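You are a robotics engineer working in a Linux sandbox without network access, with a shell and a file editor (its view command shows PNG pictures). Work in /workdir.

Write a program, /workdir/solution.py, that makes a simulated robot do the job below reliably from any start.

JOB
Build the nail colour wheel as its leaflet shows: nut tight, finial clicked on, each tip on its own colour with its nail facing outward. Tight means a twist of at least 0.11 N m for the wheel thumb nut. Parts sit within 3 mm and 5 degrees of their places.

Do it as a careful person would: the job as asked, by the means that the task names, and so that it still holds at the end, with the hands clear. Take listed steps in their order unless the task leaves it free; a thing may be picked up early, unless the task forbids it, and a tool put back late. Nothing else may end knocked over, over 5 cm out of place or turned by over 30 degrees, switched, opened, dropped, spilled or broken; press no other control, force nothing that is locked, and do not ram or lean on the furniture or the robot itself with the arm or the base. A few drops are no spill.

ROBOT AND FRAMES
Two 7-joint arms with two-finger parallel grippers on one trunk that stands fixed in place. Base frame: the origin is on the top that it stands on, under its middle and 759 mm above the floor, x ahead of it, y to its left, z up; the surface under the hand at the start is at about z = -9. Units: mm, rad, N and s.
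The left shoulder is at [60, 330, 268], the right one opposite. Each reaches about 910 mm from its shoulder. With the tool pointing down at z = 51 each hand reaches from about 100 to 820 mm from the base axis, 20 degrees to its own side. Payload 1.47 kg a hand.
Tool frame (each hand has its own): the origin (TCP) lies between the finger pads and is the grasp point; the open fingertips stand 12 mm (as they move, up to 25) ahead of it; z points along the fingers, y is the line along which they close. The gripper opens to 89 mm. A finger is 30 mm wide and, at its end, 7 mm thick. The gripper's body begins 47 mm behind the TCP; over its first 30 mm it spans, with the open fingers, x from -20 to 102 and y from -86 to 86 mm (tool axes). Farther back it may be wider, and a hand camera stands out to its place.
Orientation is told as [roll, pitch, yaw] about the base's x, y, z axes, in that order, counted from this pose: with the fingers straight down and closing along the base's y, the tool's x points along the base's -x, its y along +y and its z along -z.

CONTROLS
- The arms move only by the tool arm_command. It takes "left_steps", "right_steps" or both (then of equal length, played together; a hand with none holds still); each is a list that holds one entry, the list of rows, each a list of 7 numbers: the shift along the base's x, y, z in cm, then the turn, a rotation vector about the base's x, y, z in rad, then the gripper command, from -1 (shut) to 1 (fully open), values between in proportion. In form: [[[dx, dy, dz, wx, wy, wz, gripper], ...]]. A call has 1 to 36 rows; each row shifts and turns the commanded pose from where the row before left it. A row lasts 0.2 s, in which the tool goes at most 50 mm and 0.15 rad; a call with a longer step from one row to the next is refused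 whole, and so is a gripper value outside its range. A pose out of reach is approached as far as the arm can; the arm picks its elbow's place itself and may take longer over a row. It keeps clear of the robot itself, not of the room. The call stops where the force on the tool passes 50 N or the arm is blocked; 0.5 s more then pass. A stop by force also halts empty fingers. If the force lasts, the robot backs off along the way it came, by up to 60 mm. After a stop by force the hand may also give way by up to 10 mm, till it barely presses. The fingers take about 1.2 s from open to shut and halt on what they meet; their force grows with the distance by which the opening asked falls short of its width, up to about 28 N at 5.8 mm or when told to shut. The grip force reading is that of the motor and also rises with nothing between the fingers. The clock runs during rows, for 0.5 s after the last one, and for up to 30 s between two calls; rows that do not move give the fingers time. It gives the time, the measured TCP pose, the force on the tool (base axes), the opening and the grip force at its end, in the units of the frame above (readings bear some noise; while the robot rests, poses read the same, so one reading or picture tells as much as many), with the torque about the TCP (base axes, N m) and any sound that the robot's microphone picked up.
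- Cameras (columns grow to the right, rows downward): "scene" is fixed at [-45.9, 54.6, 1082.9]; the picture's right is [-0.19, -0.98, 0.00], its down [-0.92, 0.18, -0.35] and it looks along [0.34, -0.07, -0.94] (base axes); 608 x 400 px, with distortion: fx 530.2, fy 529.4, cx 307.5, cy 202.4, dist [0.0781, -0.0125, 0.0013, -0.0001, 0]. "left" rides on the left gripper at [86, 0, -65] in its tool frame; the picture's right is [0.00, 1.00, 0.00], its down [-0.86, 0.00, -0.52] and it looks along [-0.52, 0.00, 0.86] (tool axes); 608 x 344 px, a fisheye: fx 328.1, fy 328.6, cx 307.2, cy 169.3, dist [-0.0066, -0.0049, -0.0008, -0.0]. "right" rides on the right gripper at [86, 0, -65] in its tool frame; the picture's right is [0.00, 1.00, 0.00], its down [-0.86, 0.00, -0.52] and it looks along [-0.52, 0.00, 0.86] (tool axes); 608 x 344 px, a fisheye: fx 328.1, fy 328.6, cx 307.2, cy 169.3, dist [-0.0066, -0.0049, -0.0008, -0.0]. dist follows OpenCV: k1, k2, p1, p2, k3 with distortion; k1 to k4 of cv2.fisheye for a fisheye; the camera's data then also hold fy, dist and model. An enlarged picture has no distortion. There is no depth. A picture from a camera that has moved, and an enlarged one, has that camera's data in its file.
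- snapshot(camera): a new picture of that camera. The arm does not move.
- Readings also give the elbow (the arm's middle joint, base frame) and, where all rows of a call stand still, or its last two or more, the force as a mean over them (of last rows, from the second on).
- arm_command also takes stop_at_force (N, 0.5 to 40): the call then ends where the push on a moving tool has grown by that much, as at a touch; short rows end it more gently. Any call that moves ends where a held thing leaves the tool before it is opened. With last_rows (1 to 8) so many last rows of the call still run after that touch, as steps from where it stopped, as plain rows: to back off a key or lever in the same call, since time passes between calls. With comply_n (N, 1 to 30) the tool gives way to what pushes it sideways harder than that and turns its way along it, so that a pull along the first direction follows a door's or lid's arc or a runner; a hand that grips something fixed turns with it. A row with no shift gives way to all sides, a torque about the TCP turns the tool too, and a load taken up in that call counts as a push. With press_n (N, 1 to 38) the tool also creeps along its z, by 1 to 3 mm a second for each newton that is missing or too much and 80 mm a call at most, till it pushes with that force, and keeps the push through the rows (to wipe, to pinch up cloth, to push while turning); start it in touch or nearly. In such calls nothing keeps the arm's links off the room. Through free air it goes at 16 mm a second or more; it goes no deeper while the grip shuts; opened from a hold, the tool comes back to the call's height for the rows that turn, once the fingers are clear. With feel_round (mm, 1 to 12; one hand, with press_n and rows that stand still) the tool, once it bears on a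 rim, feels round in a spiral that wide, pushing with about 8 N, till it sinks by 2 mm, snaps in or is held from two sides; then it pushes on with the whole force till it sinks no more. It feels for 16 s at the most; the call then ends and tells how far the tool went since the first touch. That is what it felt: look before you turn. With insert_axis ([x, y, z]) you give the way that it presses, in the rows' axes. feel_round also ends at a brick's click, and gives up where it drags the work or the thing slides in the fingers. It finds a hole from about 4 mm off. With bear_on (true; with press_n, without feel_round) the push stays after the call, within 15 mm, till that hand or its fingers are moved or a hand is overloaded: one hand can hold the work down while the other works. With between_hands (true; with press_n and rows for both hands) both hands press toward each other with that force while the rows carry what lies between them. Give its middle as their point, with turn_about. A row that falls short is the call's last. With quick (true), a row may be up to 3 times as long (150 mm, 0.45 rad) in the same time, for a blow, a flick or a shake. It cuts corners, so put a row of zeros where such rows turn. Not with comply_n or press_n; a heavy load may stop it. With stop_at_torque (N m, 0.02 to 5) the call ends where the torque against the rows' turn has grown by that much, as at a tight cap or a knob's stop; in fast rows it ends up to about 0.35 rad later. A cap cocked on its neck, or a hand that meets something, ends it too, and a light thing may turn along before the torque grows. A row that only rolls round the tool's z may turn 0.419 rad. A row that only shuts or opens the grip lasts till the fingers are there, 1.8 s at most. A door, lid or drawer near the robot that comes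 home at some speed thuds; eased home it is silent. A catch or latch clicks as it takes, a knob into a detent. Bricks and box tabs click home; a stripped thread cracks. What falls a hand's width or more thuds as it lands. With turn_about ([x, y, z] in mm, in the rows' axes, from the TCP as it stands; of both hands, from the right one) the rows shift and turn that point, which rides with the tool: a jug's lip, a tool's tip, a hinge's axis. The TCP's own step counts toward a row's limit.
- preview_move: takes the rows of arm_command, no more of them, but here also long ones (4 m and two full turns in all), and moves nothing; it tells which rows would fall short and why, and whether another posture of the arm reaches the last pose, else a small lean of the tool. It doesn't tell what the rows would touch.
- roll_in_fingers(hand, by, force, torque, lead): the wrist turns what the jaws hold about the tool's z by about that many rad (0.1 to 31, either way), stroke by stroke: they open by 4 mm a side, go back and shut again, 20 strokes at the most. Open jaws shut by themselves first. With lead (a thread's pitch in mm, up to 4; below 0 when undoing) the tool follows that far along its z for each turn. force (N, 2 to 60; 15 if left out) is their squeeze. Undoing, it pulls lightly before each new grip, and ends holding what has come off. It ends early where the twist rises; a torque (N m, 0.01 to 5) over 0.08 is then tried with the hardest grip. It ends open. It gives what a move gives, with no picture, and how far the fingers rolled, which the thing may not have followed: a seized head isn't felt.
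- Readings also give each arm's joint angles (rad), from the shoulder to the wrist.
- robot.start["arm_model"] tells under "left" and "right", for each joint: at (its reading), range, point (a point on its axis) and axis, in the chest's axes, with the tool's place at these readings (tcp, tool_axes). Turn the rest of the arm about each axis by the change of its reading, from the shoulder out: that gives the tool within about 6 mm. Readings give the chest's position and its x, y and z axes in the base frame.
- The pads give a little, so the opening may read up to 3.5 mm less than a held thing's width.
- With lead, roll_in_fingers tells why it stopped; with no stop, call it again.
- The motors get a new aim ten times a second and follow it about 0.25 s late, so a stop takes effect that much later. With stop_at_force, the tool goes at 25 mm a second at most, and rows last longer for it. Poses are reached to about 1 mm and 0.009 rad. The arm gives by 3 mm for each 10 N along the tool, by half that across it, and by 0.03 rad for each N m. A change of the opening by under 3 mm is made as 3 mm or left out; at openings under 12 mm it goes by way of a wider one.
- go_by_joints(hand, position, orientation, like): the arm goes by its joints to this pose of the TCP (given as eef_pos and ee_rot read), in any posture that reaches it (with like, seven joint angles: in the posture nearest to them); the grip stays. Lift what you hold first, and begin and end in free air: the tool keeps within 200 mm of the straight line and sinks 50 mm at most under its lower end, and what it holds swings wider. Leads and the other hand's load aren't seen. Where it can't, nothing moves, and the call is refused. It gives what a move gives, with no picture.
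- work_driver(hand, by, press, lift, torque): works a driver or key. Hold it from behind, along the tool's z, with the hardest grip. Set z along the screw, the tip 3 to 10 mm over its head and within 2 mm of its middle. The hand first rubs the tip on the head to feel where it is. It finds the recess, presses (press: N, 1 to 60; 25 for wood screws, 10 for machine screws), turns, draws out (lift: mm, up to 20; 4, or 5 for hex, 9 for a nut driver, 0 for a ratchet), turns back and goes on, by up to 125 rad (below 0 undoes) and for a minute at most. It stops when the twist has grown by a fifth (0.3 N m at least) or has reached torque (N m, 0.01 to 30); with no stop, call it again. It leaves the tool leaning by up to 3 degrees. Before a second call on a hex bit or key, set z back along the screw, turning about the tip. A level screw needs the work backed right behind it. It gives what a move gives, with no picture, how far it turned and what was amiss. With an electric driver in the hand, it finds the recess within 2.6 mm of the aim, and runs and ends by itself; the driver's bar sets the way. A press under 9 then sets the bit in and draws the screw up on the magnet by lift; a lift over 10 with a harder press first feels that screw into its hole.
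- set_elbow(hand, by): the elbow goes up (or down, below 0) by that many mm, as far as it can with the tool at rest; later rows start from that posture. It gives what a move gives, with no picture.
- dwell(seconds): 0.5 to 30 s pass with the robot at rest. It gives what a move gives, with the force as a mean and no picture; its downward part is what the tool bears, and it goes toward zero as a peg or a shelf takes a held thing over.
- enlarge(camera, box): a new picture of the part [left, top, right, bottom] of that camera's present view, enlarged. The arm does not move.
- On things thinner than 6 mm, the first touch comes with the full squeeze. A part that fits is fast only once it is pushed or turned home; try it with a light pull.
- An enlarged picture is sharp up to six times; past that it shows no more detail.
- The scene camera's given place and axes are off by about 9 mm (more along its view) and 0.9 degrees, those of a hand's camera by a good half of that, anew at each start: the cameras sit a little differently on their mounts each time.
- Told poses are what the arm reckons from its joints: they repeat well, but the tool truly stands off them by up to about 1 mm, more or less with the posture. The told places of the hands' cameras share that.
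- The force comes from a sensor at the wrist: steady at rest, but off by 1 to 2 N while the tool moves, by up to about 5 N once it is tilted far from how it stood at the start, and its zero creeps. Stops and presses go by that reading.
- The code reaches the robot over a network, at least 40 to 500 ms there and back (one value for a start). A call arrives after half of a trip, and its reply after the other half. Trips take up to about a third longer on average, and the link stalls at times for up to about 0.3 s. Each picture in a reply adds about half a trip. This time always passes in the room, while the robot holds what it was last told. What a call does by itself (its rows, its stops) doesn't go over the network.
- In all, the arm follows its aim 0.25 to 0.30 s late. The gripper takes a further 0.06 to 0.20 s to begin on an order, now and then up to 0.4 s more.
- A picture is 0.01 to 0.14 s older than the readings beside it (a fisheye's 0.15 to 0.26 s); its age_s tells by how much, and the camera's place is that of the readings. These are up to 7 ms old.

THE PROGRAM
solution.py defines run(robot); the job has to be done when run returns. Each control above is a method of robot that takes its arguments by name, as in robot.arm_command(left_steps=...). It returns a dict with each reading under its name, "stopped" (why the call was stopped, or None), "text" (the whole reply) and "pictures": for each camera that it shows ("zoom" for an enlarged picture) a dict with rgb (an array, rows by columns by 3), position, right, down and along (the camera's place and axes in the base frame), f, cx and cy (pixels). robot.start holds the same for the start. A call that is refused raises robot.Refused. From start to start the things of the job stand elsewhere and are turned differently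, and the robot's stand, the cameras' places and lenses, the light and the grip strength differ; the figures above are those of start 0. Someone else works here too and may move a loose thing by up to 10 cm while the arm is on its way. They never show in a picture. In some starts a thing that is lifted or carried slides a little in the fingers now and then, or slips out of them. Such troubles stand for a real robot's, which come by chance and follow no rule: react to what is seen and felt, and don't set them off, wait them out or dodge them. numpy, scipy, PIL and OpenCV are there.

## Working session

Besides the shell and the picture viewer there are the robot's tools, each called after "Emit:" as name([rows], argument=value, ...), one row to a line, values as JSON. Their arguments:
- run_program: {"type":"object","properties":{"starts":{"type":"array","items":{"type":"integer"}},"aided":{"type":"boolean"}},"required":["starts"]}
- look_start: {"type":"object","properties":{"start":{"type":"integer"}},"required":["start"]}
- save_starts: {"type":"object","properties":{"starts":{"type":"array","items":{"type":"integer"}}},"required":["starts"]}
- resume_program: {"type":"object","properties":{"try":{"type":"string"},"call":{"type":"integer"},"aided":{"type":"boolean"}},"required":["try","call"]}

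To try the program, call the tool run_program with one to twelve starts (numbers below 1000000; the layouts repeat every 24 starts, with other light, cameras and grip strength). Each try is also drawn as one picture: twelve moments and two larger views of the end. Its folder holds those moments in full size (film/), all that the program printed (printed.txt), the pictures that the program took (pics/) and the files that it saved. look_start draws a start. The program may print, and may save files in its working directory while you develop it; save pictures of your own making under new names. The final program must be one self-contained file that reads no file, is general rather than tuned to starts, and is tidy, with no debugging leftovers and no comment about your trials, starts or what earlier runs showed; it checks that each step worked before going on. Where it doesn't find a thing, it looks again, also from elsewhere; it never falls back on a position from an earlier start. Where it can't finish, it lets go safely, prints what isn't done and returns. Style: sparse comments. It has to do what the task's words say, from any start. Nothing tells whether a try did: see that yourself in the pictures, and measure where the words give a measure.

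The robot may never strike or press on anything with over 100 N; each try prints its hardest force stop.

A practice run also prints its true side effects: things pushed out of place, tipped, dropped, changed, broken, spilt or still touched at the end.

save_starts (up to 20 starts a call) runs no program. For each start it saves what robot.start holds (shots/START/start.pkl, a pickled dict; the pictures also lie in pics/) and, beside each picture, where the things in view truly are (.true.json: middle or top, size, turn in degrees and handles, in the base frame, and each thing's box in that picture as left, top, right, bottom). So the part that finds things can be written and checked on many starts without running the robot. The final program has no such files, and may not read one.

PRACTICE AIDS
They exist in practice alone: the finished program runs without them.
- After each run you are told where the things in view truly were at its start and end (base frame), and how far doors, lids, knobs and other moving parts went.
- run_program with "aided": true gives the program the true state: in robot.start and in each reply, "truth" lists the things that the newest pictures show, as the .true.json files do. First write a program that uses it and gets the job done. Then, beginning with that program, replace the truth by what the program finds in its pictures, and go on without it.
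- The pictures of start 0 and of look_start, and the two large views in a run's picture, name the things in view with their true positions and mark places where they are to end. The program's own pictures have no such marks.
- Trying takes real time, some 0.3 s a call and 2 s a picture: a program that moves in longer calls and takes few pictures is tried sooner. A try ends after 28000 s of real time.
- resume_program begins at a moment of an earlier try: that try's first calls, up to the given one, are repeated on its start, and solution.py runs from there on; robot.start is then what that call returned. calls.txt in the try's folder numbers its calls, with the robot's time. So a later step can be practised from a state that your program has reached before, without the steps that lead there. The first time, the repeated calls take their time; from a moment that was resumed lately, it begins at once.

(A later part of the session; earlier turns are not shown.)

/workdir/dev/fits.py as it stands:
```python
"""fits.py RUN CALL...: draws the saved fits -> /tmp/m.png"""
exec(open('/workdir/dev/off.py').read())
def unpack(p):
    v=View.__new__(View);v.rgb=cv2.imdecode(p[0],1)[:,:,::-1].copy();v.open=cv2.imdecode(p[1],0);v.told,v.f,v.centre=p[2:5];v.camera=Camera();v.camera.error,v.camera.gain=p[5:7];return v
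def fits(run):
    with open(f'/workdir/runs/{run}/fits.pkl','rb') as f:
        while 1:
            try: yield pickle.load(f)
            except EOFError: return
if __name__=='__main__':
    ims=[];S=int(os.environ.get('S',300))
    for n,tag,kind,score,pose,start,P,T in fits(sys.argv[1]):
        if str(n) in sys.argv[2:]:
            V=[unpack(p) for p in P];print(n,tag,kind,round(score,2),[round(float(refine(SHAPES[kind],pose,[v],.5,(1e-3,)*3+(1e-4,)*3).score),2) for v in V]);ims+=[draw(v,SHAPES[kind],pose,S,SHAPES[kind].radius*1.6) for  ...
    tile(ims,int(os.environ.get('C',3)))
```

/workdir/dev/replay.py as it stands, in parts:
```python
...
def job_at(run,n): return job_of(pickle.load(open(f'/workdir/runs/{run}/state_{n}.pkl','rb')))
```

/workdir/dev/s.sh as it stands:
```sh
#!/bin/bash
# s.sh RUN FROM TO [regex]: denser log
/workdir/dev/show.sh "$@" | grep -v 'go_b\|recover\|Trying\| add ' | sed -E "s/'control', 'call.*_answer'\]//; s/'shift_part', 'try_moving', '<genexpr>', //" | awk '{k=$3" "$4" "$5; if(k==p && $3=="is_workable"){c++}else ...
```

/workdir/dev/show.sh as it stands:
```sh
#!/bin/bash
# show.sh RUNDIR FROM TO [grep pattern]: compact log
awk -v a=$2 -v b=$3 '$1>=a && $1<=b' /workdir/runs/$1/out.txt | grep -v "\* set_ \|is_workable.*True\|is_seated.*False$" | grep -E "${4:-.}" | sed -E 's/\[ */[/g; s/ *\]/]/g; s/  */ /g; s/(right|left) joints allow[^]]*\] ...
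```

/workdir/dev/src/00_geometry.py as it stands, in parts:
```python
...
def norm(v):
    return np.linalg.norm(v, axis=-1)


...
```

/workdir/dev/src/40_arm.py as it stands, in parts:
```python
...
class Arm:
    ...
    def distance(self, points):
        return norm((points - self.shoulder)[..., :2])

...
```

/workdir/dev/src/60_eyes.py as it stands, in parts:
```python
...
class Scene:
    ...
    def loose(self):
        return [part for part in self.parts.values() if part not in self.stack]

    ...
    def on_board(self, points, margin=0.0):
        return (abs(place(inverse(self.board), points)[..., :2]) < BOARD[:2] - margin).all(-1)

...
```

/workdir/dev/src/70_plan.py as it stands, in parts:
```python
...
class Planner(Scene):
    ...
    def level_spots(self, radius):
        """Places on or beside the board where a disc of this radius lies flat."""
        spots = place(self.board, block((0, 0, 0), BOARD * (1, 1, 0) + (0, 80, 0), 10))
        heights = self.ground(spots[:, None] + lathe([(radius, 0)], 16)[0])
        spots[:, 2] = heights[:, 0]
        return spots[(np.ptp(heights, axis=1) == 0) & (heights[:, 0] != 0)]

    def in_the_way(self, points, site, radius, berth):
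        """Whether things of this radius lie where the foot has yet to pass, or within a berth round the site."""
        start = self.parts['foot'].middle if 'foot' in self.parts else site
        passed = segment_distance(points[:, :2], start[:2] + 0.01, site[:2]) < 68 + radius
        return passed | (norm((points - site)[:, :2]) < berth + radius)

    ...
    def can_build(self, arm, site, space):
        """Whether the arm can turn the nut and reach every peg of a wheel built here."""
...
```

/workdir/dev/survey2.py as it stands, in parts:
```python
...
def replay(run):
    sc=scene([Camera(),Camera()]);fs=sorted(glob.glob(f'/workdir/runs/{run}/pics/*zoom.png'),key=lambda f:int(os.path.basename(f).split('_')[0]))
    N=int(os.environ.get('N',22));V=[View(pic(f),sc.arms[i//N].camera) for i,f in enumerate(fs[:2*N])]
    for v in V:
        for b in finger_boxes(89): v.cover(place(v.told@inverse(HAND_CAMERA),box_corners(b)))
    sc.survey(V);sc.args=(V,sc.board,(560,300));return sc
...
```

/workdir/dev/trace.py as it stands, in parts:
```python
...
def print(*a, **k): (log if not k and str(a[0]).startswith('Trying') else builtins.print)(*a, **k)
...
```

```bash
cd /workdir && cat dev/src/50_space.py; sed -n 1,112p dev/src/11_parts.py
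```

```text
# ---------------------------------------------------------------- free space

def tube(a, b, radius, step=15):
    along = unit(np.subtract(b, a, dtype=float))
    side = unit(np.cross(along, X + 0.3 * Y + 0.1 * Z))
    heights = np.linspace(0, norm(np.subtract(b, a)), int(norm(np.subtract(b, a)) / step) + 2)
    rings = lathe([(radius, z) for z in heights], int(7 * radius / step) + 3)
    return place(frame(a, np.column_stack([side, np.cross(along, side), along])), rings.reshape(-1, 3))


# The camera mast with its bracket, and the arms' columns with their plugs.
ROBOT_PIECES = [tube((0, 0, -5), (0, 0, 110), 56), tube((15, 0, 127), (-90, 0, 500), 20),
                grid(np.linspace(-100, 86, 14), np.linspace(-28, 28, 5), [100, 130]),
                *(tube((0, y, 45), (-28, y, 45), 30) for y in (-330, 330)),
                *(tube((60, y, low), (60, y, high), radius) for y in (-330, 330)
                  for low, high, radius in ((0, 20, 62), (20, 200, 52), (200, 330, 80)))]

# Changes of the polar coordinates that count about alike.
STRIDE = np.array([0.3, 50, 50, 0.5, 0.25, 0.1])
RANDOM = np.random.default_rng(0)


def approach(tool):
    """The way out of a grasp: in the fingers' plane, between straight up and straight back."""
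    return unit(unit(Z - tool[2, 1] * tool[:3, 1]) - tool[:3, 2])


class Space:
    """What is in the way: a cloud of points above a ground of known height."""

    def __init__(self, cloud, ground):
        self.cloud, self.ground = cloud, ground
        self.tree = cKDTree(cloud)

    def clearance(self, pose, gap, load=None):
        """The least room round the hand and its load (points in the tool's frame), up to 30 mm."""
        fingers, body = finger_boxes(gap), body_boxes(gap)
        points = place(inverse(pose), self.cloud)
        points = points[(abs(points - (28, 0, -65)) < (118, 130, 125)).all(1)]
        boxes = np.concatenate([fingers, body])[:, :, None]
        room = norm(np.maximum(np.maximum(boxes[:, 0] - points, points - boxes[:, 1]), 0)).min(initial=30)
        corners = place(pose, np.vstack([box_corners(box) for box in body]))
        room = min(room, (corners[:, 2] - self.ground(corners)).min())
        if load is not None:
            room = min(room, self.tree.query(place(pose, load), distance_upper_bound=30)[0].min())
        return room

    def cost(self, arm, pose, gap, load=None, margin=2):
        """How awkward and how tight a pose is; infinite where the arm cannot take it."""
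        posture = arm.posture(pose)
        if posture is None:
            return np.inf
        links = posture.links
        spine = np.concatenate([np.linspace(a, b, n) for a, b, n in zip(links, links[1:], (3, 3, 9))])
        if self.tree.query(spine, distance_upper_bound=80)[0].min() < 58 + margin:
            return np.inf
        room = self.clearance(pose, gap, load)
        return posture.strain + 4 * ramp(room, 14, 2) ** 2 if room >= margin else np.inf

    def allows(self, arm, pose, gap, load=None, margin=12):
        return self.cost(arm, pose, gap, load, margin) < np.inf

    def aloft(self, arm, pose, gap, load):
        """Whether the hand may travel through this pose."""
        low = place(pose, np.vstack([box_corners(finger_boxes(gap)[0])] + ([] if load is None else [load])))
        return (low[:, 2] - self.ground(low)).min() > 10 and self.allows(arm, pose, gap, load)

    def is_roomy(self, arm, gap, load, pose):
        return self.clearance(pose, gap, load) >= 30 and self.aloft(arm, frame(-50 * Z) @ pose, gap, load)

    def hover(self, arm, pose, gap, load, rise=60):
        """The pose from which the hand comes in to the given one, or None."""
        for distance in range(10, 150, 10):
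            above = frame(approach(pose) * distance) @ pose
            if not self.allows(arm, above, gap, None, 1):
                break
            if distance >= rise and self.aloft(arm, frame(approach(pose) * -3) @ above, gap, load):
                return above
        return None

    def is_clear(self, arm, way, gap, load):
        poses = [arm.pose_at(way[0]), *arm.between(way, 30, 0.2)]
        return all(abs(polar[3]) < 2.9 for polar in way) and all(self.aloft(arm, p, gap, load) for p in poses[::-1])

    def routes(self, arm, start, goal, gap, load, patience):
        """Clear ways between two polar poses, as waypoints: the lowest first, then so many winding ones."""
        def raised(polar, height):
            return np.array([*polar[:2], max(polar[2], height), *polar[3:]])

        def tucked(polar, height):
            azimuth, radius, height, wrist = raised(polar, height)[:4]
            return np.array([azimuth, np.clip(radius, 300, min(620, 760 - 0.75 * height)), height, wrist, 0, 0])

        floor = max(start[2], goal[2])
        heights = [-1e3, *(floor + rise for rise in (0, 15, 35, 60, 90, 130, 190, 260, 340) if floor + rise < 440)]
        for height, (climb, tuck) in itertools.product(heights, ((500, False), (500, True), (40, True), (0, True))):
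            first, last = (raised(end, min(height, end[2] + climb)) for end in (start, goal))
            way = [first, *(tucked(end, height) for end in (start, goal) if tuck), last]
            upright = arm.between([start, first], 20) + arm.between([goal, last], 20)
            if self.is_clear(arm, way, gap, load) and all(self.allows(arm, pose, gap, load, 1) for pose in upright):
                yield [start, *way, goal]
        for _ in range(patience):
            way = self.winding_route(arm, start, goal, gap, load)
            if way is None:
                return
            yield way

    def winding_route(self, arm, start, goal, gap, load):
        """Grows clear ways from both ends until two of them meet."""
        trees = [[start]], [[goal]]
        for side in (0, 1) * 400:
            way = trees[side][int(len(trees[side]) * RANDOM.random() ** 0.5)]
            end = way[-1] + STRIDE * RANDOM.normal(size=6)
            if end[2] < 440 and self.is_clear(arm, [way[-1], end], gap, load):
                trees[side].append([*way, end])
                other = min(trees[1 - side], key=lambda w: norm((w[-1] - end) / STRIDE))
                if self.is_clear(arm, [end, other[-1]], gap, load):
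                    return self.shortened(arm, [*way, end, *other[::-1]][::1 - 2 * side], gap, load)
        return None

    def shortened(self, arm, way, gap, load):
        if len(way) < 3:
            return way
        farthest = next((k for k in range(len(way) - 1, 1, -1) if self.is_clear(arm, [way[0], way[k]], gap, load)), 1)
        return [way[0], *self.shortened(arm, way[farthest:], gap, load)]
TIP_BASE = [(9, 0), (9, 17.8), (6.1, 21)]
# Rows of (height, half width, x of the rims, x of the spine).
NAIL = [(21.1, 6.6, 0.5, 2.6), (26, 7.7, 0.8, 3.0), (31, 7.8, 0.8, 3.5), (36, 7.75, 0.8, 3.5),
        (41, 7.0, 0.65, 3.1), (45.5, 5.2, 0.15, 1.7), (49.5, 1.75, -0.5, 0.0)]


def tip_shape():
    """The nail's outer face looks along x."""
    shape = turned_shape(TIP_BASE, WHITE, 3.2)
    shape.blade, shape.crease = np.array(NAIL), -1
    across = np.linspace(-1, 1, 7)
    faces = np.array([np.column_stack([spine + (rim - spine) * across ** 2, across * half, np.full(7, z)])
                      for z, half, rim, spine in NAIL])
    shape.add_solid(np.concatenate([faces, faces[:, ::-1] - 0.9 * X], 1), LACQUER)
    return shape


def blank_tip_shape():
    """A tip whose turn about its own axis is not known yet."""
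    shape = turned_shape(TIP_BASE, WHITE)
    for normal in np.vstack([np.eye(3), -np.eye(3)]):
        shape.add_spots(grid([0], [0], np.linspace(27, 46, 40)), normal, LACQUER)
    shape.middle, shape.radius = 24.75 * Z, 26
    return shape


def wheel_shape():
    shape = Shape(4, [(80, 0), (80, 4.9), (16, 5), (16, 22)])
    shape.add_solid(lathe([(80, 0), (80, PLATE)], 120))
    shape.add_solid(lathe([(16, PLATE), (16, 22)], 30), WHITE)
    shape.add_line(lathe([(4.3, 22)], 16)[0])
    for spin in around(10):
        arcs = [[(r * np.cos(a), r * np.sin(a), PLATE) for a in np.linspace(-1, 1, n) * way * (np.pi / 10 - 1.5 / r)]
                for r, n, way in ((77.8, 11, 1), (36, 6, -1))]
        shape.add_line(place(turn(Z * spin), np.vstack(arcs)))
        shape.add_spots(place(turn(Z * spin), grid([48, 70], [-8, 8], [PLATE])), Z, LACQUER)
        shape.add_solid(place(turn(Z * spin), lathe([(3.1, 0), (3.1, 9.7), (1.5, 11.7)], 12, (PEG_RING, 0, PLATE))))
    return shape


def board_shape():
    shape = Shape(20)
    shape.add_line(slab(*BOARD[:2], [0])[0])
    shape.add_spots(grid(np.linspace(-360, 360, 13), [-85, 0, 85], [0]), Z, GREY)
    return shape


def leaflet_shape():
    """The card's outline, its frames and its drawings; the origin is the middle of its lower edge."""
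    def on_card(points):
        return np.array(points) @ np.array([X, CARD_UP])

    shape, front = Shape(15), np.cross(X, CARD_UP)
    for normal in (front, -front):
        shape.add_line(on_card([(-210, 0), (210, 0), (210, 304), (-210, 304)]), normal)
    for x, low, high in ((201, 5.5, 272), (67, 5.5, 272), (201, 94.5, 184)):
        shape.add_line(on_card([(-x, low), (x, low), (x, high), (-x, high)]), front)
    for x, v, width, height in ((135, 231, 22, 12), (135, 44, 24, 24), (0, 44, 28, 20), (-135, 207, 18, 10)):
        shape.add_spots(on_card([(x + width * np.cos(a), v + height * np.sin(a)) for a in around(6)]), front, LACQUER)
    shape.add_spots(on_card(grid([-190, -78, -55, 55, 80, 190], [30, 160, 215, 245])), front, WHITE)
    shape.cloud = np.vstack([on_card(grid(np.arange(-210, 211, 14), np.arange(0, 305, 12.5))),
                             on_card(grid(np.arange(-210, 211, 5), [2, 8])),
                             grid([-127, 127], [90, 135, 180], np.arange(0, 240, 30))])
    return shape


PLATE, PEG_RING, PEG_HEIGHT, POST_HEIGHT = 5.0, 64.0, 11.7, 94.0
BOARD = np.array([380.0, 100.0, 8.0])
CARD_UP = unit(np.array([0, 0.489, 0.872]))
SHAPES = {
    'foot': turned_shape([(60, 0), (60, 11.2), (56.2, 15), (4, 16), (4, 67), (3, 67.1), (3, 93), (2.1, 94)],
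                         DARK, step=4, sides=60),
    'collar': bored_shape([(12, 0), (12, 30)], 4.3),
    'wheel': wheel_shape(),
    'nut': bored_shape([(7.5, 0), (7.5, 4.8), (12.75, 4.9), (12.75, 15)], 3.4),
    'finial': turned_shape([(9, 0), (9, 11.7), (12.6, 19.7), (12.1, 22.4), (8.8, 30.2), (6.5, 32)], PINK, 3.4),
    'post': turned_shape([(3, 84), (3, 93), (2.1, 94)], None, step=0.7),
    'tip': tip_shape(),
    'blank tip': blank_tip_shape(),
    'board': board_shape(),
    'leaflet': leaflet_shape(),
}
SMALL = {'collar': GOLD, 'nut': GOLD, 'finial': PINK, 'tip': LACQUER}
# The wheel's colours, counterclockwise from above, as shares of white.
SHADES = {'yellow': (1.09, 0.97, 0.30), 'green': (0.35, 0.69, 0.44), 'teal': (0.29, 0.78, 0.79),
          'blue': (0.30, 0.45, 0.84), 'purple': (0.53, 0.34, 0.73), 'pink': (1.08, 0.70, 0.85),
          'brown': (0.48, 0.35, 0.30), 'black': (0.27, 0.27, 0.28), 'red': (0.82, 0.25, 0.27),
          'orange': (1.07, 0.55, 0.31)}
LEAFLET_ORDER = ('foot', 'collar', 'wheel', 'nut', 'finial', 'teal', 'green', 'yellow', 'orange', 'red',
                 'black', 'brown', 'pink', 'purple', 'blue')


class Part:
    def __init__(self, name, pose):
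        self.name, self.pose = name, pose
        self.kind = 'tip' if name in SHADES else name
        self.shape = SHAPES[self.kind]

    @property
    def middle(self):
        return place(self.pose, self.shape.middle)

    @property
    def cloud(self):
        return place(self.pose, self.shape.cloud)

    def solids(self):
        """Its convex pieces."""
        if self.kind not in ('foot', 'wheel'):
            return [self.cloud]
        wide = norm(self.shape.cloud[:, :2]) > 20
        return [self.cloud[wide], self.cloud[~wide]]
```

```bash
cd /workdir && ls runs/031_start164/ | head -30; cat dev/replay.py; cat dev/plan_view.py; python3 dev/plan_view.py 031_start164:614:finial
```

```text
calls.txt
drops.pkl
film
film.png
fits.pkl
out.txt
pics
printed.txt
solution.py
state_207.pkl
state_217.pkl
state_254.pkl
state_307.pkl
state_318.pkl
state_388.pkl
state_430.pkl
state_515.pkl
state_555.pkl
state_614.pkl
state_654.pkl
state_699.pkl
state_748.pkl
state_798.pkl
state_847.pkl
state_end.pkl
"""offline helpers: job_at(run, call) -> Job with the saved state"""
exec(open('/workdir/dev/fits.py').read().split("if __name__")[0])
exec(open('/workdir/dev/tops.py').read().split("if __name__")[0].split('\n',2)[2])
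_t=open('/workdir/dev/trace.py').read();exec(_t[_t.index('def restore'):_t.index('def hook')])
class RB: start=pickle.load(open('/workdir/shots/0/start.pkl','rb'));Refused=KeyError
def job_of(s): j=Job(RB);restore(j,s,True);return j
def job_at(run,n): return job_of(pickle.load(open(f'/workdir/runs/{run}/state_{n}.pkl','rb')))
"""plan_view.py RUN:CALL:NAME... -> /tmp/m.png, top views of saved states"""
exec(open('/workdir/dev/replay.py').read())
def plan(j,name,S=480,k=.55):
    im=np.full((S,S,3),255,np.uint8);c=j.parts['foot'].middle*.8
    px=lambda p:np.column_stack([S/2-(p[:,1]-c[1])*k,S/2-(p[:,0]-c[0])*k]).astype(int)
    cv2.fillConvexPoly(im,cv2.convexHull(px(place(j.board,box_corners([-BOARD,BOARD])))),(215,215,215))
    for cl,col in [(np.vstack(ROBOT_PIECES),(0,0,0)),(j.clutter,(0,160,160)),(j.leaflet.cloud,(120,120,255))]+[(p.cloud,(255,0,0) if p.name==name else (0,140,0) if p in j.stack else (0,0,200)) for p in j.parts.values()]:
        for q in px(cl): cv2.circle(im,tuple(map(int,q)),0,col,-1)
    return im
if __name__=='__main__':
    ims=[]
    for a in sys.argv[1:]:
        r,n,name=a.split(':');im=plan(job_at(r,n),name);cv2.putText(im,a,(5,15),0,.5,(0,0,0));ims.append(im)
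    tile(ims,3)
```

View /tmp/m.png

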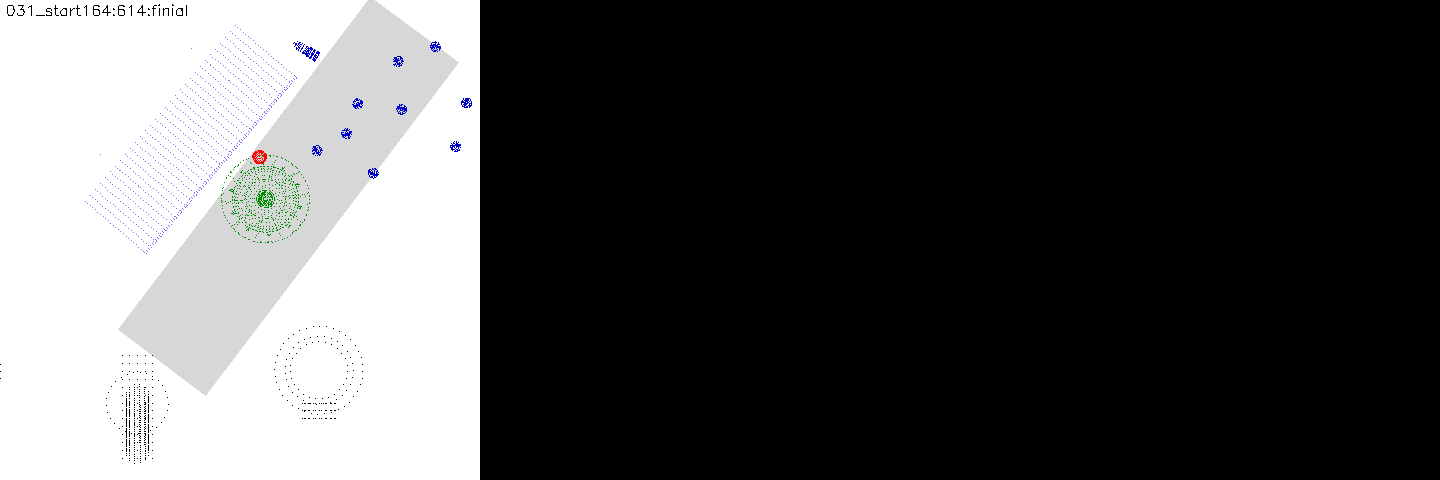

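```bash
cd /workdir && grep -n "DROP\|!!\|make_way\|nudge" runs/031_start155/out.txt | cut -c1-190 | sed 's/  */ /g'; tail -5 runs/031_start155/out.txt | cut -c1-200
```

```text
190: 644 1261 DROP green r 97.58 z 94.63 [([429.0, 314.0, 3.0], 163.0, -52, 96)]
191: 644 1261 !! Trouble dropped in ['shift_part', 'try_moving', '<genexpr>', 'try_plan', 'drop_mount'] ([0.19, 385.64, 143.84, -1.67, -0.0, 0.0], array([ 0.1, -0.2, -0.3, 2.5, -0.1, 0
207: 692 1349 nudge l green[428.9 314.7 2.4]t95
217: 731 1429 nudge l green[419.7 330.1 4.1]t90
230: 768 1498 nudge l green[418.7 293.8 4.5]t89
238: 798 1550 nudge l green[417.9 302.7 4.4]t90
243: 830 1608 !! Trouble the tip is no longer in its place in ['nudge', 'locate'] ([0.22, 242.38, 161.07, -1.88, 0.54, -0.0], array([-0.3, -0.5, -0.3, 2.7, 0.3, 1.2, -2.4]))
257: 862 1657 nudge l green[420.5 324.2 4.5]t89
267: 897 1723 nudge l green[418.7 292.3 4.5]t89
274: 949 1810 !! Trouble the tip is no longer in its place in ['nudge', 'locate'] ([-0.2, 269.84, 122.9, 1.61, -0.0, 0.0], array([-0.1, -0.6, 0.4, 2.9, 0.3, 0.8, 1.4]))
295:1002 1904 nudge l green[417.7 244.6 3.1]t89
311:1049 2000 nudge l green[415.4 257.6 4.1]t91
322:1084 2060 nudge l green[415.6 265.5 4.1]t90
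332:1120 2122 nudge l green[415.7 276.3 4.1]t90
451:1460 2741 DROP red r 89.17 z 63.28 [([424.0, 366.0, 3.0], 116.0, -52, 91)]
452:1460 2741 !! Trouble dropped in ['shift_part', 'try_moving', '<genexpr>', 'try_plan', 'drop_mount'] ([0.21, 380.5, 112.83, -0.38, -0.0, 0.0], array([ 0.7, -0.2, -0.9, 2.5, -0.2, 0.
469:1498 2802 make_way l red[423.4 366. 4.1]t91
477:1521 2849 nudge l red[423.4 366. 4.1]t91
485:1553 2911 nudge l red[419.8 328.7 4. ]t91
495:1584 2966 nudge l red[421.1 348.5 3.9]t91
502:1630 3042 !! Trouble the tip is no longer in its place in ['nudge', 'locate'] ([-0.12, 273.38, 114.83, -0.91, 0.0, 0.0], array([ 0.4, -0.5, -0.3, 2.9, -0.2, 0.8, -0.7]))
665:2067 3823 DROP purple r 79.84 z 104.81 [([467.0, 583.0, 3.0], 142.0, -52, 91)]
666:2067 3823 !! Trouble dropped in ['shift_part', 'try_moving', '<genexpr>', 'try_plan', 'drop_mount'] ([0.51, 413.3, 154.54, 1.31, -0.0, -0.0], array([ 0.4, -0.1, -0.9, 2.4, -0.1, 0.
753:2330 4264 !! SystemError time cap in ['examine', 'close_ups', 'close_ups', 'look', 'travel', 'follow', 'raise_elbow', 'control', 'call'] ([1.09, 194.93, 254.81, 0.63, 0.0, 0.0], array
756:2331 4264 !! SystemError time cap in ['recover', 'play', 'call'] ([1.09, 194.93, 254.81, 0.63, 0.0, 0.0], array([-1.5, -1.1, 0.3, 2.7, 0.3, 1.5, 0.3]))
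    if time.time() - S['t0'] > S.get('cap', 7000): raise SystemError('time cap')
                                                   ^^^^^^^^^^^^^^^^^^^^^^^^^^^^^
SystemError: time cap

2331   4264 real 5402.97
```

```bash
cd /workdir
cat > /tmp/a.py <<'E'
exec(open('/workdir/dev/replay.py').read())
for run,n,name in (('031_start164',614,'finial'),('031_start155',None,'red')):
    if n is None:
        import glob
        n=max(k for k in (int(f.split('_')[-1][:-4]) for f in glob.glob(f'/workdir/runs/{run}/state_[0-9]*.pkl')) if k<=1498)
    j=job_at(run,n);part=j.parts[name];self=j
    spots, space = self.level_spots(62), self.space(self.parts.values())
    print(run,n,j.site,j.builder.name,j.builder.distance(j.site),len(spots))
    spots = spots[self.on_board(spots) & (norm(spots - part.middle) > norm(self.site - part.middle) + 40)]
    print(len(spots))
    c=Counter()
    for site in sorted(spots, key=lambda spot: norm(spot - self.site) - 2 * min(norm(spot - part.middle), 170)):
        b=[other.name for other in self.loose() if self.in_the_way(other.cloud, site, -18 if other is part else 20, 0).any()]
        c[(tuple(b[:1]),self.can_build(self.builder, site, space))]+=1
    print(c)
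E
python3 /tmp/a.py; grep -c "make_way" runs/031_*/out.txt; grep -A4 "make_way" runs/031_start1{47,51,53,56,58,59,62,63,66}/out.txt | cut -c1-200 | sed 's/  */ /g' | head -40
```

```text
031_start164 614 [ 370.99 -232.99    3.39] right 325.7663512436142 840
456
Counter({((), np.False_): 249, (('teal',), True): 68, (('red',), True): 57, (('yellow',), True): 54, (('orange',), True): 23, (('green',), False): 3, (('blue',), True): 1, (('teal',), np.False_): 1})
031_start155 1488 [359.49 462.39   2.27] left 327.4438064613791 841
398
Counter({((), True): 153, (('pink',), np.False_): 138, ((), False): 49, (('blue',), True): 36, (('pink',), True): 20, (('black',), True): 2})
runs/031_start144/out.txt:0
runs/031_start147/out.txt:1
runs/031_start151/out.txt:1
runs/031_start153/out.txt:1
runs/031_start155/out.txt:1
runs/031_start156/out.txt:1
runs/031_start158/out.txt:1
runs/031_start159/out.txt:1
runs/031_start162/out.txt:1
runs/031_start163/out.txt:1
runs/031_start164/out.txt:6
runs/031_start166/out.txt:1
runs/031_start147/out.txt:1078 1846 make_way l red[439.2 351.8 2.7]t90
runs/031_start147/out.txt-1089 1873 measure_stack l
runs/031_start147/out.txt-1100 1888 * set_ [253.6 442.7 204.1] F [-0.5 0.5 0.1] left hand out of reach, approached as far as the arm can: row 1
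runs/031_start147/out.txt-1101 1889 fit_stack 3 True 0.74 [-0.3 -0.6 0.1] [-0. 0. 1.7] tilt 0.1
runs/031_start147/out.txt-1101 1889 is_seated red[439.2 351.8 2.7]t90 False
--
runs/031_start151/out.txt:1137 1891 make_way r red[ 447.2 -234.7 23.8]t0
runs/031_start151/out.txt-1137 1891 nudge r red[ 447.2 -234.7 23.8]t0
runs/031_start151/out.txt-1146 1903 examine r [ 447. -235. 24.] tip -> red[ 447. -234.7 23.4]t0 0.57 err[-0. -0.7 -2.6] yaw0.6 T0
runs/031_start151/out.txt-1167 1948 examine r [ 405. -194. 23.] tip -> red[ 399.4 -186.8 23.5]t0 0.62 err[ 0.4 -0.8 -2.5] yaw-0.6 T0
runs/031_start151/out.txt-1167 1948 is_seated red[ 399.4 -186.8 23.5]t0 False
--
runs/031_start153/out.txt:1463 2314 make_way l red[409.6 196.2 28.5]t0
runs/031_start153/out.txt-1467 2321 * set_ [378.8 282.5 206.9] F [-0.5 -0.9 0.2] left hand out of reach, approached as far as the arm can: row 1
runs/031_start153/out.txt-1475 2344 measure_stack l
runs/031_start153/out.txt-1486 2356 * set_ [339.2 337.5 186.4] F [-1. -0.7 0. ] left hand out of reach, approached as far as the arm can: row 1
runs/031_start153/out.txt-1487 2358 fit_stack 3 True 0.77 [-0.2 -0.9 -0.3] [ 0.1 0. -1.5] tilt 0.04
--
runs/031_start156/out.txt: 880 1484 make_way l red[549. 221.8 4.9]t89
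runs/031_start156/out.txt- 891 1511 measure_stack l
runs/031_start156/out.txt- 901 1524 * set_ [279.3 288.9 205. ] F [ 0.2 -0.3 -0.2] left hand out of reach, approached as far as the arm can: row 1
runs/031_start156/out.txt- 902 1525 fit_stack 3 True 0.76 [ 0.1 -0.3 0. ] [-0.1 0.1 0. ] tilt 0.05
runs/031_start156/out.txt- 902 1525 is_seated red[549. 221.8 4.9]t89 False
--
runs/031_start158/out.txt: 866 1595 make_way r green[ 361.9 -483.3 58.6]t90
runs/031_start158/out.txt- 866 1595 nudge r green[ 361.9 -483.3 58.6]t90
runs/031_start158/out.txt- 875 1610 examine r [ 362. -483. 59.] tip -> green[ 361.9 -483.3 58.7]t91 0.66 err[-0.1 0.7 0.7] T90
runs/031_start158/out.txt- 891 1644 * set_ [ 385.6 -377.2 144.7] F [-0.2 -1.1 -0.2] right hand out of reach, approached as far as the arm can: row 1
runs/031_start158/out.txt- 895 1650 examine r [ 342. -483. 58.] tip -> green[ 343.5 -482. 58.1]t91 0.68 err[-0.5 1. 0.1] T90
--
runs/031_start159/out.txt:1308 2542 make_way r purple[ 406.5 -102.3 16.8]t92
runs/031_start159/out.txt-1319 2573 measure_stack r
runs/031_start159/out.txt-1330 2590 * set_ [ 310.2 -292.1 210.3] F [ 0.2 0.2 -0.5] right hand out of reach, approached as far as the arm can: row 1
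runs/031_start159/out.txt-1331 2592 fit_stack 3 True 0.73 [ 0.3 0.7 -0. ] [-0. -0. -1.5] tilt 0.09
runs/031_start159/out.txt-1331 2592 is_seated purple[ 406.5 -102.3 16.8]t92 False
--
runs/031_start162/out.txt:1196 1933 make_way l red[450. 448.2 8.2]t90
runs/031_start162/out.txt-1200 1941 * set_ [365.3 430.8 210.2] F [-0.8 0.1 -0.3] left hand out of reach, approached as far as the arm can: row 1 | stops so far: 1
runs/031_start162/out.txt-1208 1964 measure_stack l
runs/031_start162/out.txt-1211 1967 * go_b [287.8 660.2 209.3] F [-0.9 -0.2 -0.4] stops so far: 1
```

```bash
cd /workdir && W=150 dev/s.sh 031_start155 1120 2400 "is_seated|DROP|make_way|pick|TOUCH|changed by|stopped" | grep -v "stop_=[56] \[-\?[0-9]\.\?[0-9]\? " | cut -c1-130 | head -70
```

```text
1138 2153 * stop_=5 [422.7 295.6 26.3] F [0.8 -0.8 -0.1] TOUCH
1178 2229 pick r green[417.1 252 3]t89 0.59 [0.2 -0.7 -0] polar [1.02, 682.75, 22.6, -1.04, 0.6, 0.02] bite 4.12 gap 49.3 q [1.4 0
1183 2236 * stop_=3.5 [0.6 -0.3 -0.7] F [0.1 -0.3 0.8] TOUCH
1225 2310 pick l green[334 132.9 11.8]t92 0.48 [0.3 -0.6 0] polar [-0.63, 337.99, 32.26, -0.96, -0.56, -0.0] bite 4.0 gap 17.7 q [
1231 2321 * stop_=3.5 [0.2 0.5 0.2] F [1.6 -0.1 -0.6] TOUCH
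1263 2373 pick l green[267.7 56.1 27.8]t0 0.57 [0.2 -0.2 -0] polar [-0.92, 343.82, 35.67, -1.19, -0.0, 0.0] bite 10.0 gap 17.7 q [
1290 2421 is_seated green[298.2 447.9 79.3]t0 True [-0.6 -0.3 -0.2] [0 0.2 -0.5]
1316 2480 pick r yellow[219.8 224.9 26.6]t0 0.58 [-0.2 -1 0] polar [1.29, 577.54, 34.86, -1.5, -0.13, -0.0] bite 9.97 gap 18.0 q [
1323 2491 * stop_=3.5 [-0.2 0.4 -0.8] F [0.3 -0.2 0.7] TOUCH
1361 2564 pick l yellow[267.9 57.3 27.7]t0 0.57 [0.2 -0.3 -0] polar [-0.92, 342.95, 36.07, 0.0, -0.0, -0.0] bite 10.0 gap 17.7 q [
1386 2607 is_seated yellow[301.7 487.7 79.2]t0 True [-0.4 -0.4 -0.3] [-0.1 0.1 -0.2]
1406 2645 pick l orange[106 -40.9 20.2]t0 0.48 [0.1 -0.6 -0] polar [-1.44, 378.13, 27.24, 0.77, -0.35, -0.0] bite 9.82 gap 18.0 q 
1429 2684 is_seated orange[328.5 517.8 78.8]t0 True [-0.7 -0.8 -0.5] [-0.2 0 0.9]
1452 2728 pick l red[255.5 207.6 28.3]t0 0.56 [0 0 -0] polar [-0.59, 231.36, 35.23, 1.73, 0.35, -0.0] bite 9.82 gap 18.0 q [0.4 -0
1460 2741 DROP red r 89.17 z 63.28 [([424.0, 366.0, 3.0], 116.0, -52, 91)]
1498 2802 make_way l red[423.4 366 4.1]t91
1571 2942 * stop_=5 [419.4 329.1 26.6] F [-0.3 -1 1.3] TOUCH
1600 2995 * stop_=5 [419.1 339.4 27.2] F [1.9 -2.2 -1.2] TOUCH
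1690 3152 pick r red[419.2 304.6 2.9]t90 0.68 [0.6 -0.7 0] polar [1.06, 728.81, 22.31, -1.13, 0.6, -0.01] bite 4.05 gap 49.3 q [1.
1695 3159 * stop_=3.5 [0.4 -0.1 -0.5] F [0.2 -0.4 0.7] TOUCH
1735 3232 pick l red[324.4 133.6 12.3]t90 0.62 [0 -0.9 -0] polar [-0.65, 329.68, 32.74, 2.38, 0.91, 0.21] bite 4.33 gap 18.0 q [0.
1741 3245 * stop_=3.5 [0.2 0.1 0.4] F [-0.6 -0.9 0.5] TOUCH
1772 3297 pick l red[269.5 57.3 28.1]t0 0.53 [-0.1 0.2 -0] polar [-0.92, 344.1, 36.28, 0.35, 0.0, 0.0] bite 10.0 gap 17.7 q [1.3 0
1800 3341 is_seated red[357.4 576.7 79.1]t0 True [-0.7 -0.6 -0.2] [-0.1 -0.1 -0.1]
1823 3382 pick l black[441 13.1 3.9]t91 0.57 [0.7 -0 -0] polar [-0.69, 495.95, 24.22, 0.75, -0.55, 0.0] bite 4.03 gap 17.7 q [0.8 
1833 3400 * stop_=3.5 [-0.1 -0.3 0.3] F [1.5 -1 -1.5] TOUCH
1868 3461 pick l black[267.1 25.5 28.2]t0 0.6 [-0.2 -0.2 -0] polar [-0.97, 368.29, 36.38, -2.0, -0.0, -0.0] bite 10.0 gap 18.0 q [
1892 3504 is_seated black[391 555.3 78.9]t0 True [-0.6 -0.3 -0.3] [-0.1 -0.1 0.9]
1922 3567 pick r brown[42.8 118.7 18.4]t0 0.48 [0.7 0.2 0] polar [1.61, 449.01, 26.26, 0.28, 0.0, -0.0] bite 10.0 gap 18.0 q [1.3 
1927 3575 * stop_=3.5 [0.1 0.1 -1] F [0.5 0 1.1] TOUCH
1966 3644 pick l brown[237.8 38.2 28]t0 0.53 [-0.2 0.2 -0] polar [-1.02, 341.68, 36.04, -0.47, -0.0, -0.0] bite 10.0 gap 17.7 q [0
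1991 3688 is_seated brown[405.8 519 78.7]t0 True [-0.7 0.1 -0.5] [0 -0.2 -1.4]
2014 3730 pick l pink[303.6 262.3 28.4]t0 0.59 [0.3 -0.5 -0] polar [-0.27, 255.54, 36.14, -0.32, -0.18, 0.0] bite 9.95 gap 18.0 q 
2038 3767 is_seated pink[396.5 480.6 79.1]t0 True [-1.2 -0.2 -0.1] [0.1 -0.1 0.4]
2057 3803 pick l purple[153.4 -37.7 20]t0 0.46 [0.4 -0.3 -0] polar [-1.32, 382.53, 27.77, -0.26, -0.17, -0.0] bite 9.95 gap 18.0 q
2067 3823 DROP purple r 79.84 z 104.81 [([467.0, 583.0, 3.0], 142.0, -52, 91)]
2110 3896 pick l purple[465.8 582.9 3.7]t91 0.59 [-0.2 0 0] polar [0.57, 465.47, 22.27, -0.36, -0.02, 0.0] bite 7.0 gap 17.7 q [-0
2115 3903 * stop_=3.5 [-0.1 0 0.2] F [0.5 -0.6 -0.5] TOUCH
2150 3965 pick l purple[399.8 680.4 12.1]t91 0.61 [1.4 0.2 -0] polar [0.8, 490.58, 30.2, 2.35, 0.93, -0.0] bite 5.92 gap 17.7 q [-
2157 3982 * stop_=3.5 [0.5 0.4 0.5] F [-0.2 -1.3 -0.1] TOUCH
2187 4031 pick l purple[401.4 721 27.8]t0 0.58 [0.2 -0.3 -0] polar [0.85, 518.96, 35.57, -2.22, 0.0, -0.0] bite 10.0 gap 18.0 q [-
2210 4071 is_seated purple[366.8 455.6 78.9]t0 True [-0.4 0.1 -0.5] [0.2 -0 -0.6]
2228 4104 pick l blue[376.8 43.4 28]t0 0.55 [0.3 0 -0] polar [-0.74, 427.12, 36.05, -0.58, -0.0, -0.0] bite 10.0 gap 18.0 q [1.2 0
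2253 4144 is_seated blue[328.5 452.8 79.2]t0 True [-0.7 0.7 -0.3] [0.1 0.1 -0.8]
2273 4172 is_seated yellow[288.3 547.8 79.3]t0 False [-0.7 -0.6 -0.1] [-0.1 0.1 13]
2300 4217 pick l yellow[288.1 547.9 79.3]t0 0.58 [0.2 0 -0] polar [0.77, 317.99, 86.64, 0.7, -0.18, 0.0] bite 9.95 gap 18.0 q [-1.
2321 4251 is_seated yellow[288.8 547.5 79]t0 True [-1 -0.2 -0.6] [-0.3 0.1 0.1]
```

```bash
cd /workdir && cat > dev/slips.py <<'E'
import glob,re,sys
n=0
for f in sorted(glob.glob('/workdir/runs/*/out.txt')):
    if f.split('/')[-2]<(sys.argv[1] if len(sys.argv)>1 else ''): continue
    last=None;out=[];n+=1
    for l in open(f):
        w=l.split()
        if len(w)>4 and w[2]=='pick': last=(w[4].split('[')[0],float(w[1]))
        if 'left the tool' in l and len(w)>3 and w[2]=='*': out.append(f'{last[0]}+{float(w[1])-last[1]:.0f}s'+('(feel)' if 'feel' in l else ''))
    if out: print(f.split('/')[-2],*out)
print(n)
E
python3 dev/slips.py
```

```text
024_start101 blue+1s
024_start78 green+2s green+0s green+1s
024_start95 green+2s brown+2s
028_start131 finial+2s
029_start123 collar+2s red+0s red+3s red+24s pink+5s
029_start131 yellow+5s
029_start132 yellow+2s
029_start140 brown+302s brown+891s
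030_start1013 orange+43s
030_start1014 blue+5s
030_start1021 nut+0s yellow+0s yellow+4s pink+1s
030_start1031 orange+1s
031_start144 collar+13s(feel)
031_start153 collar+2s brown+3s
65
```

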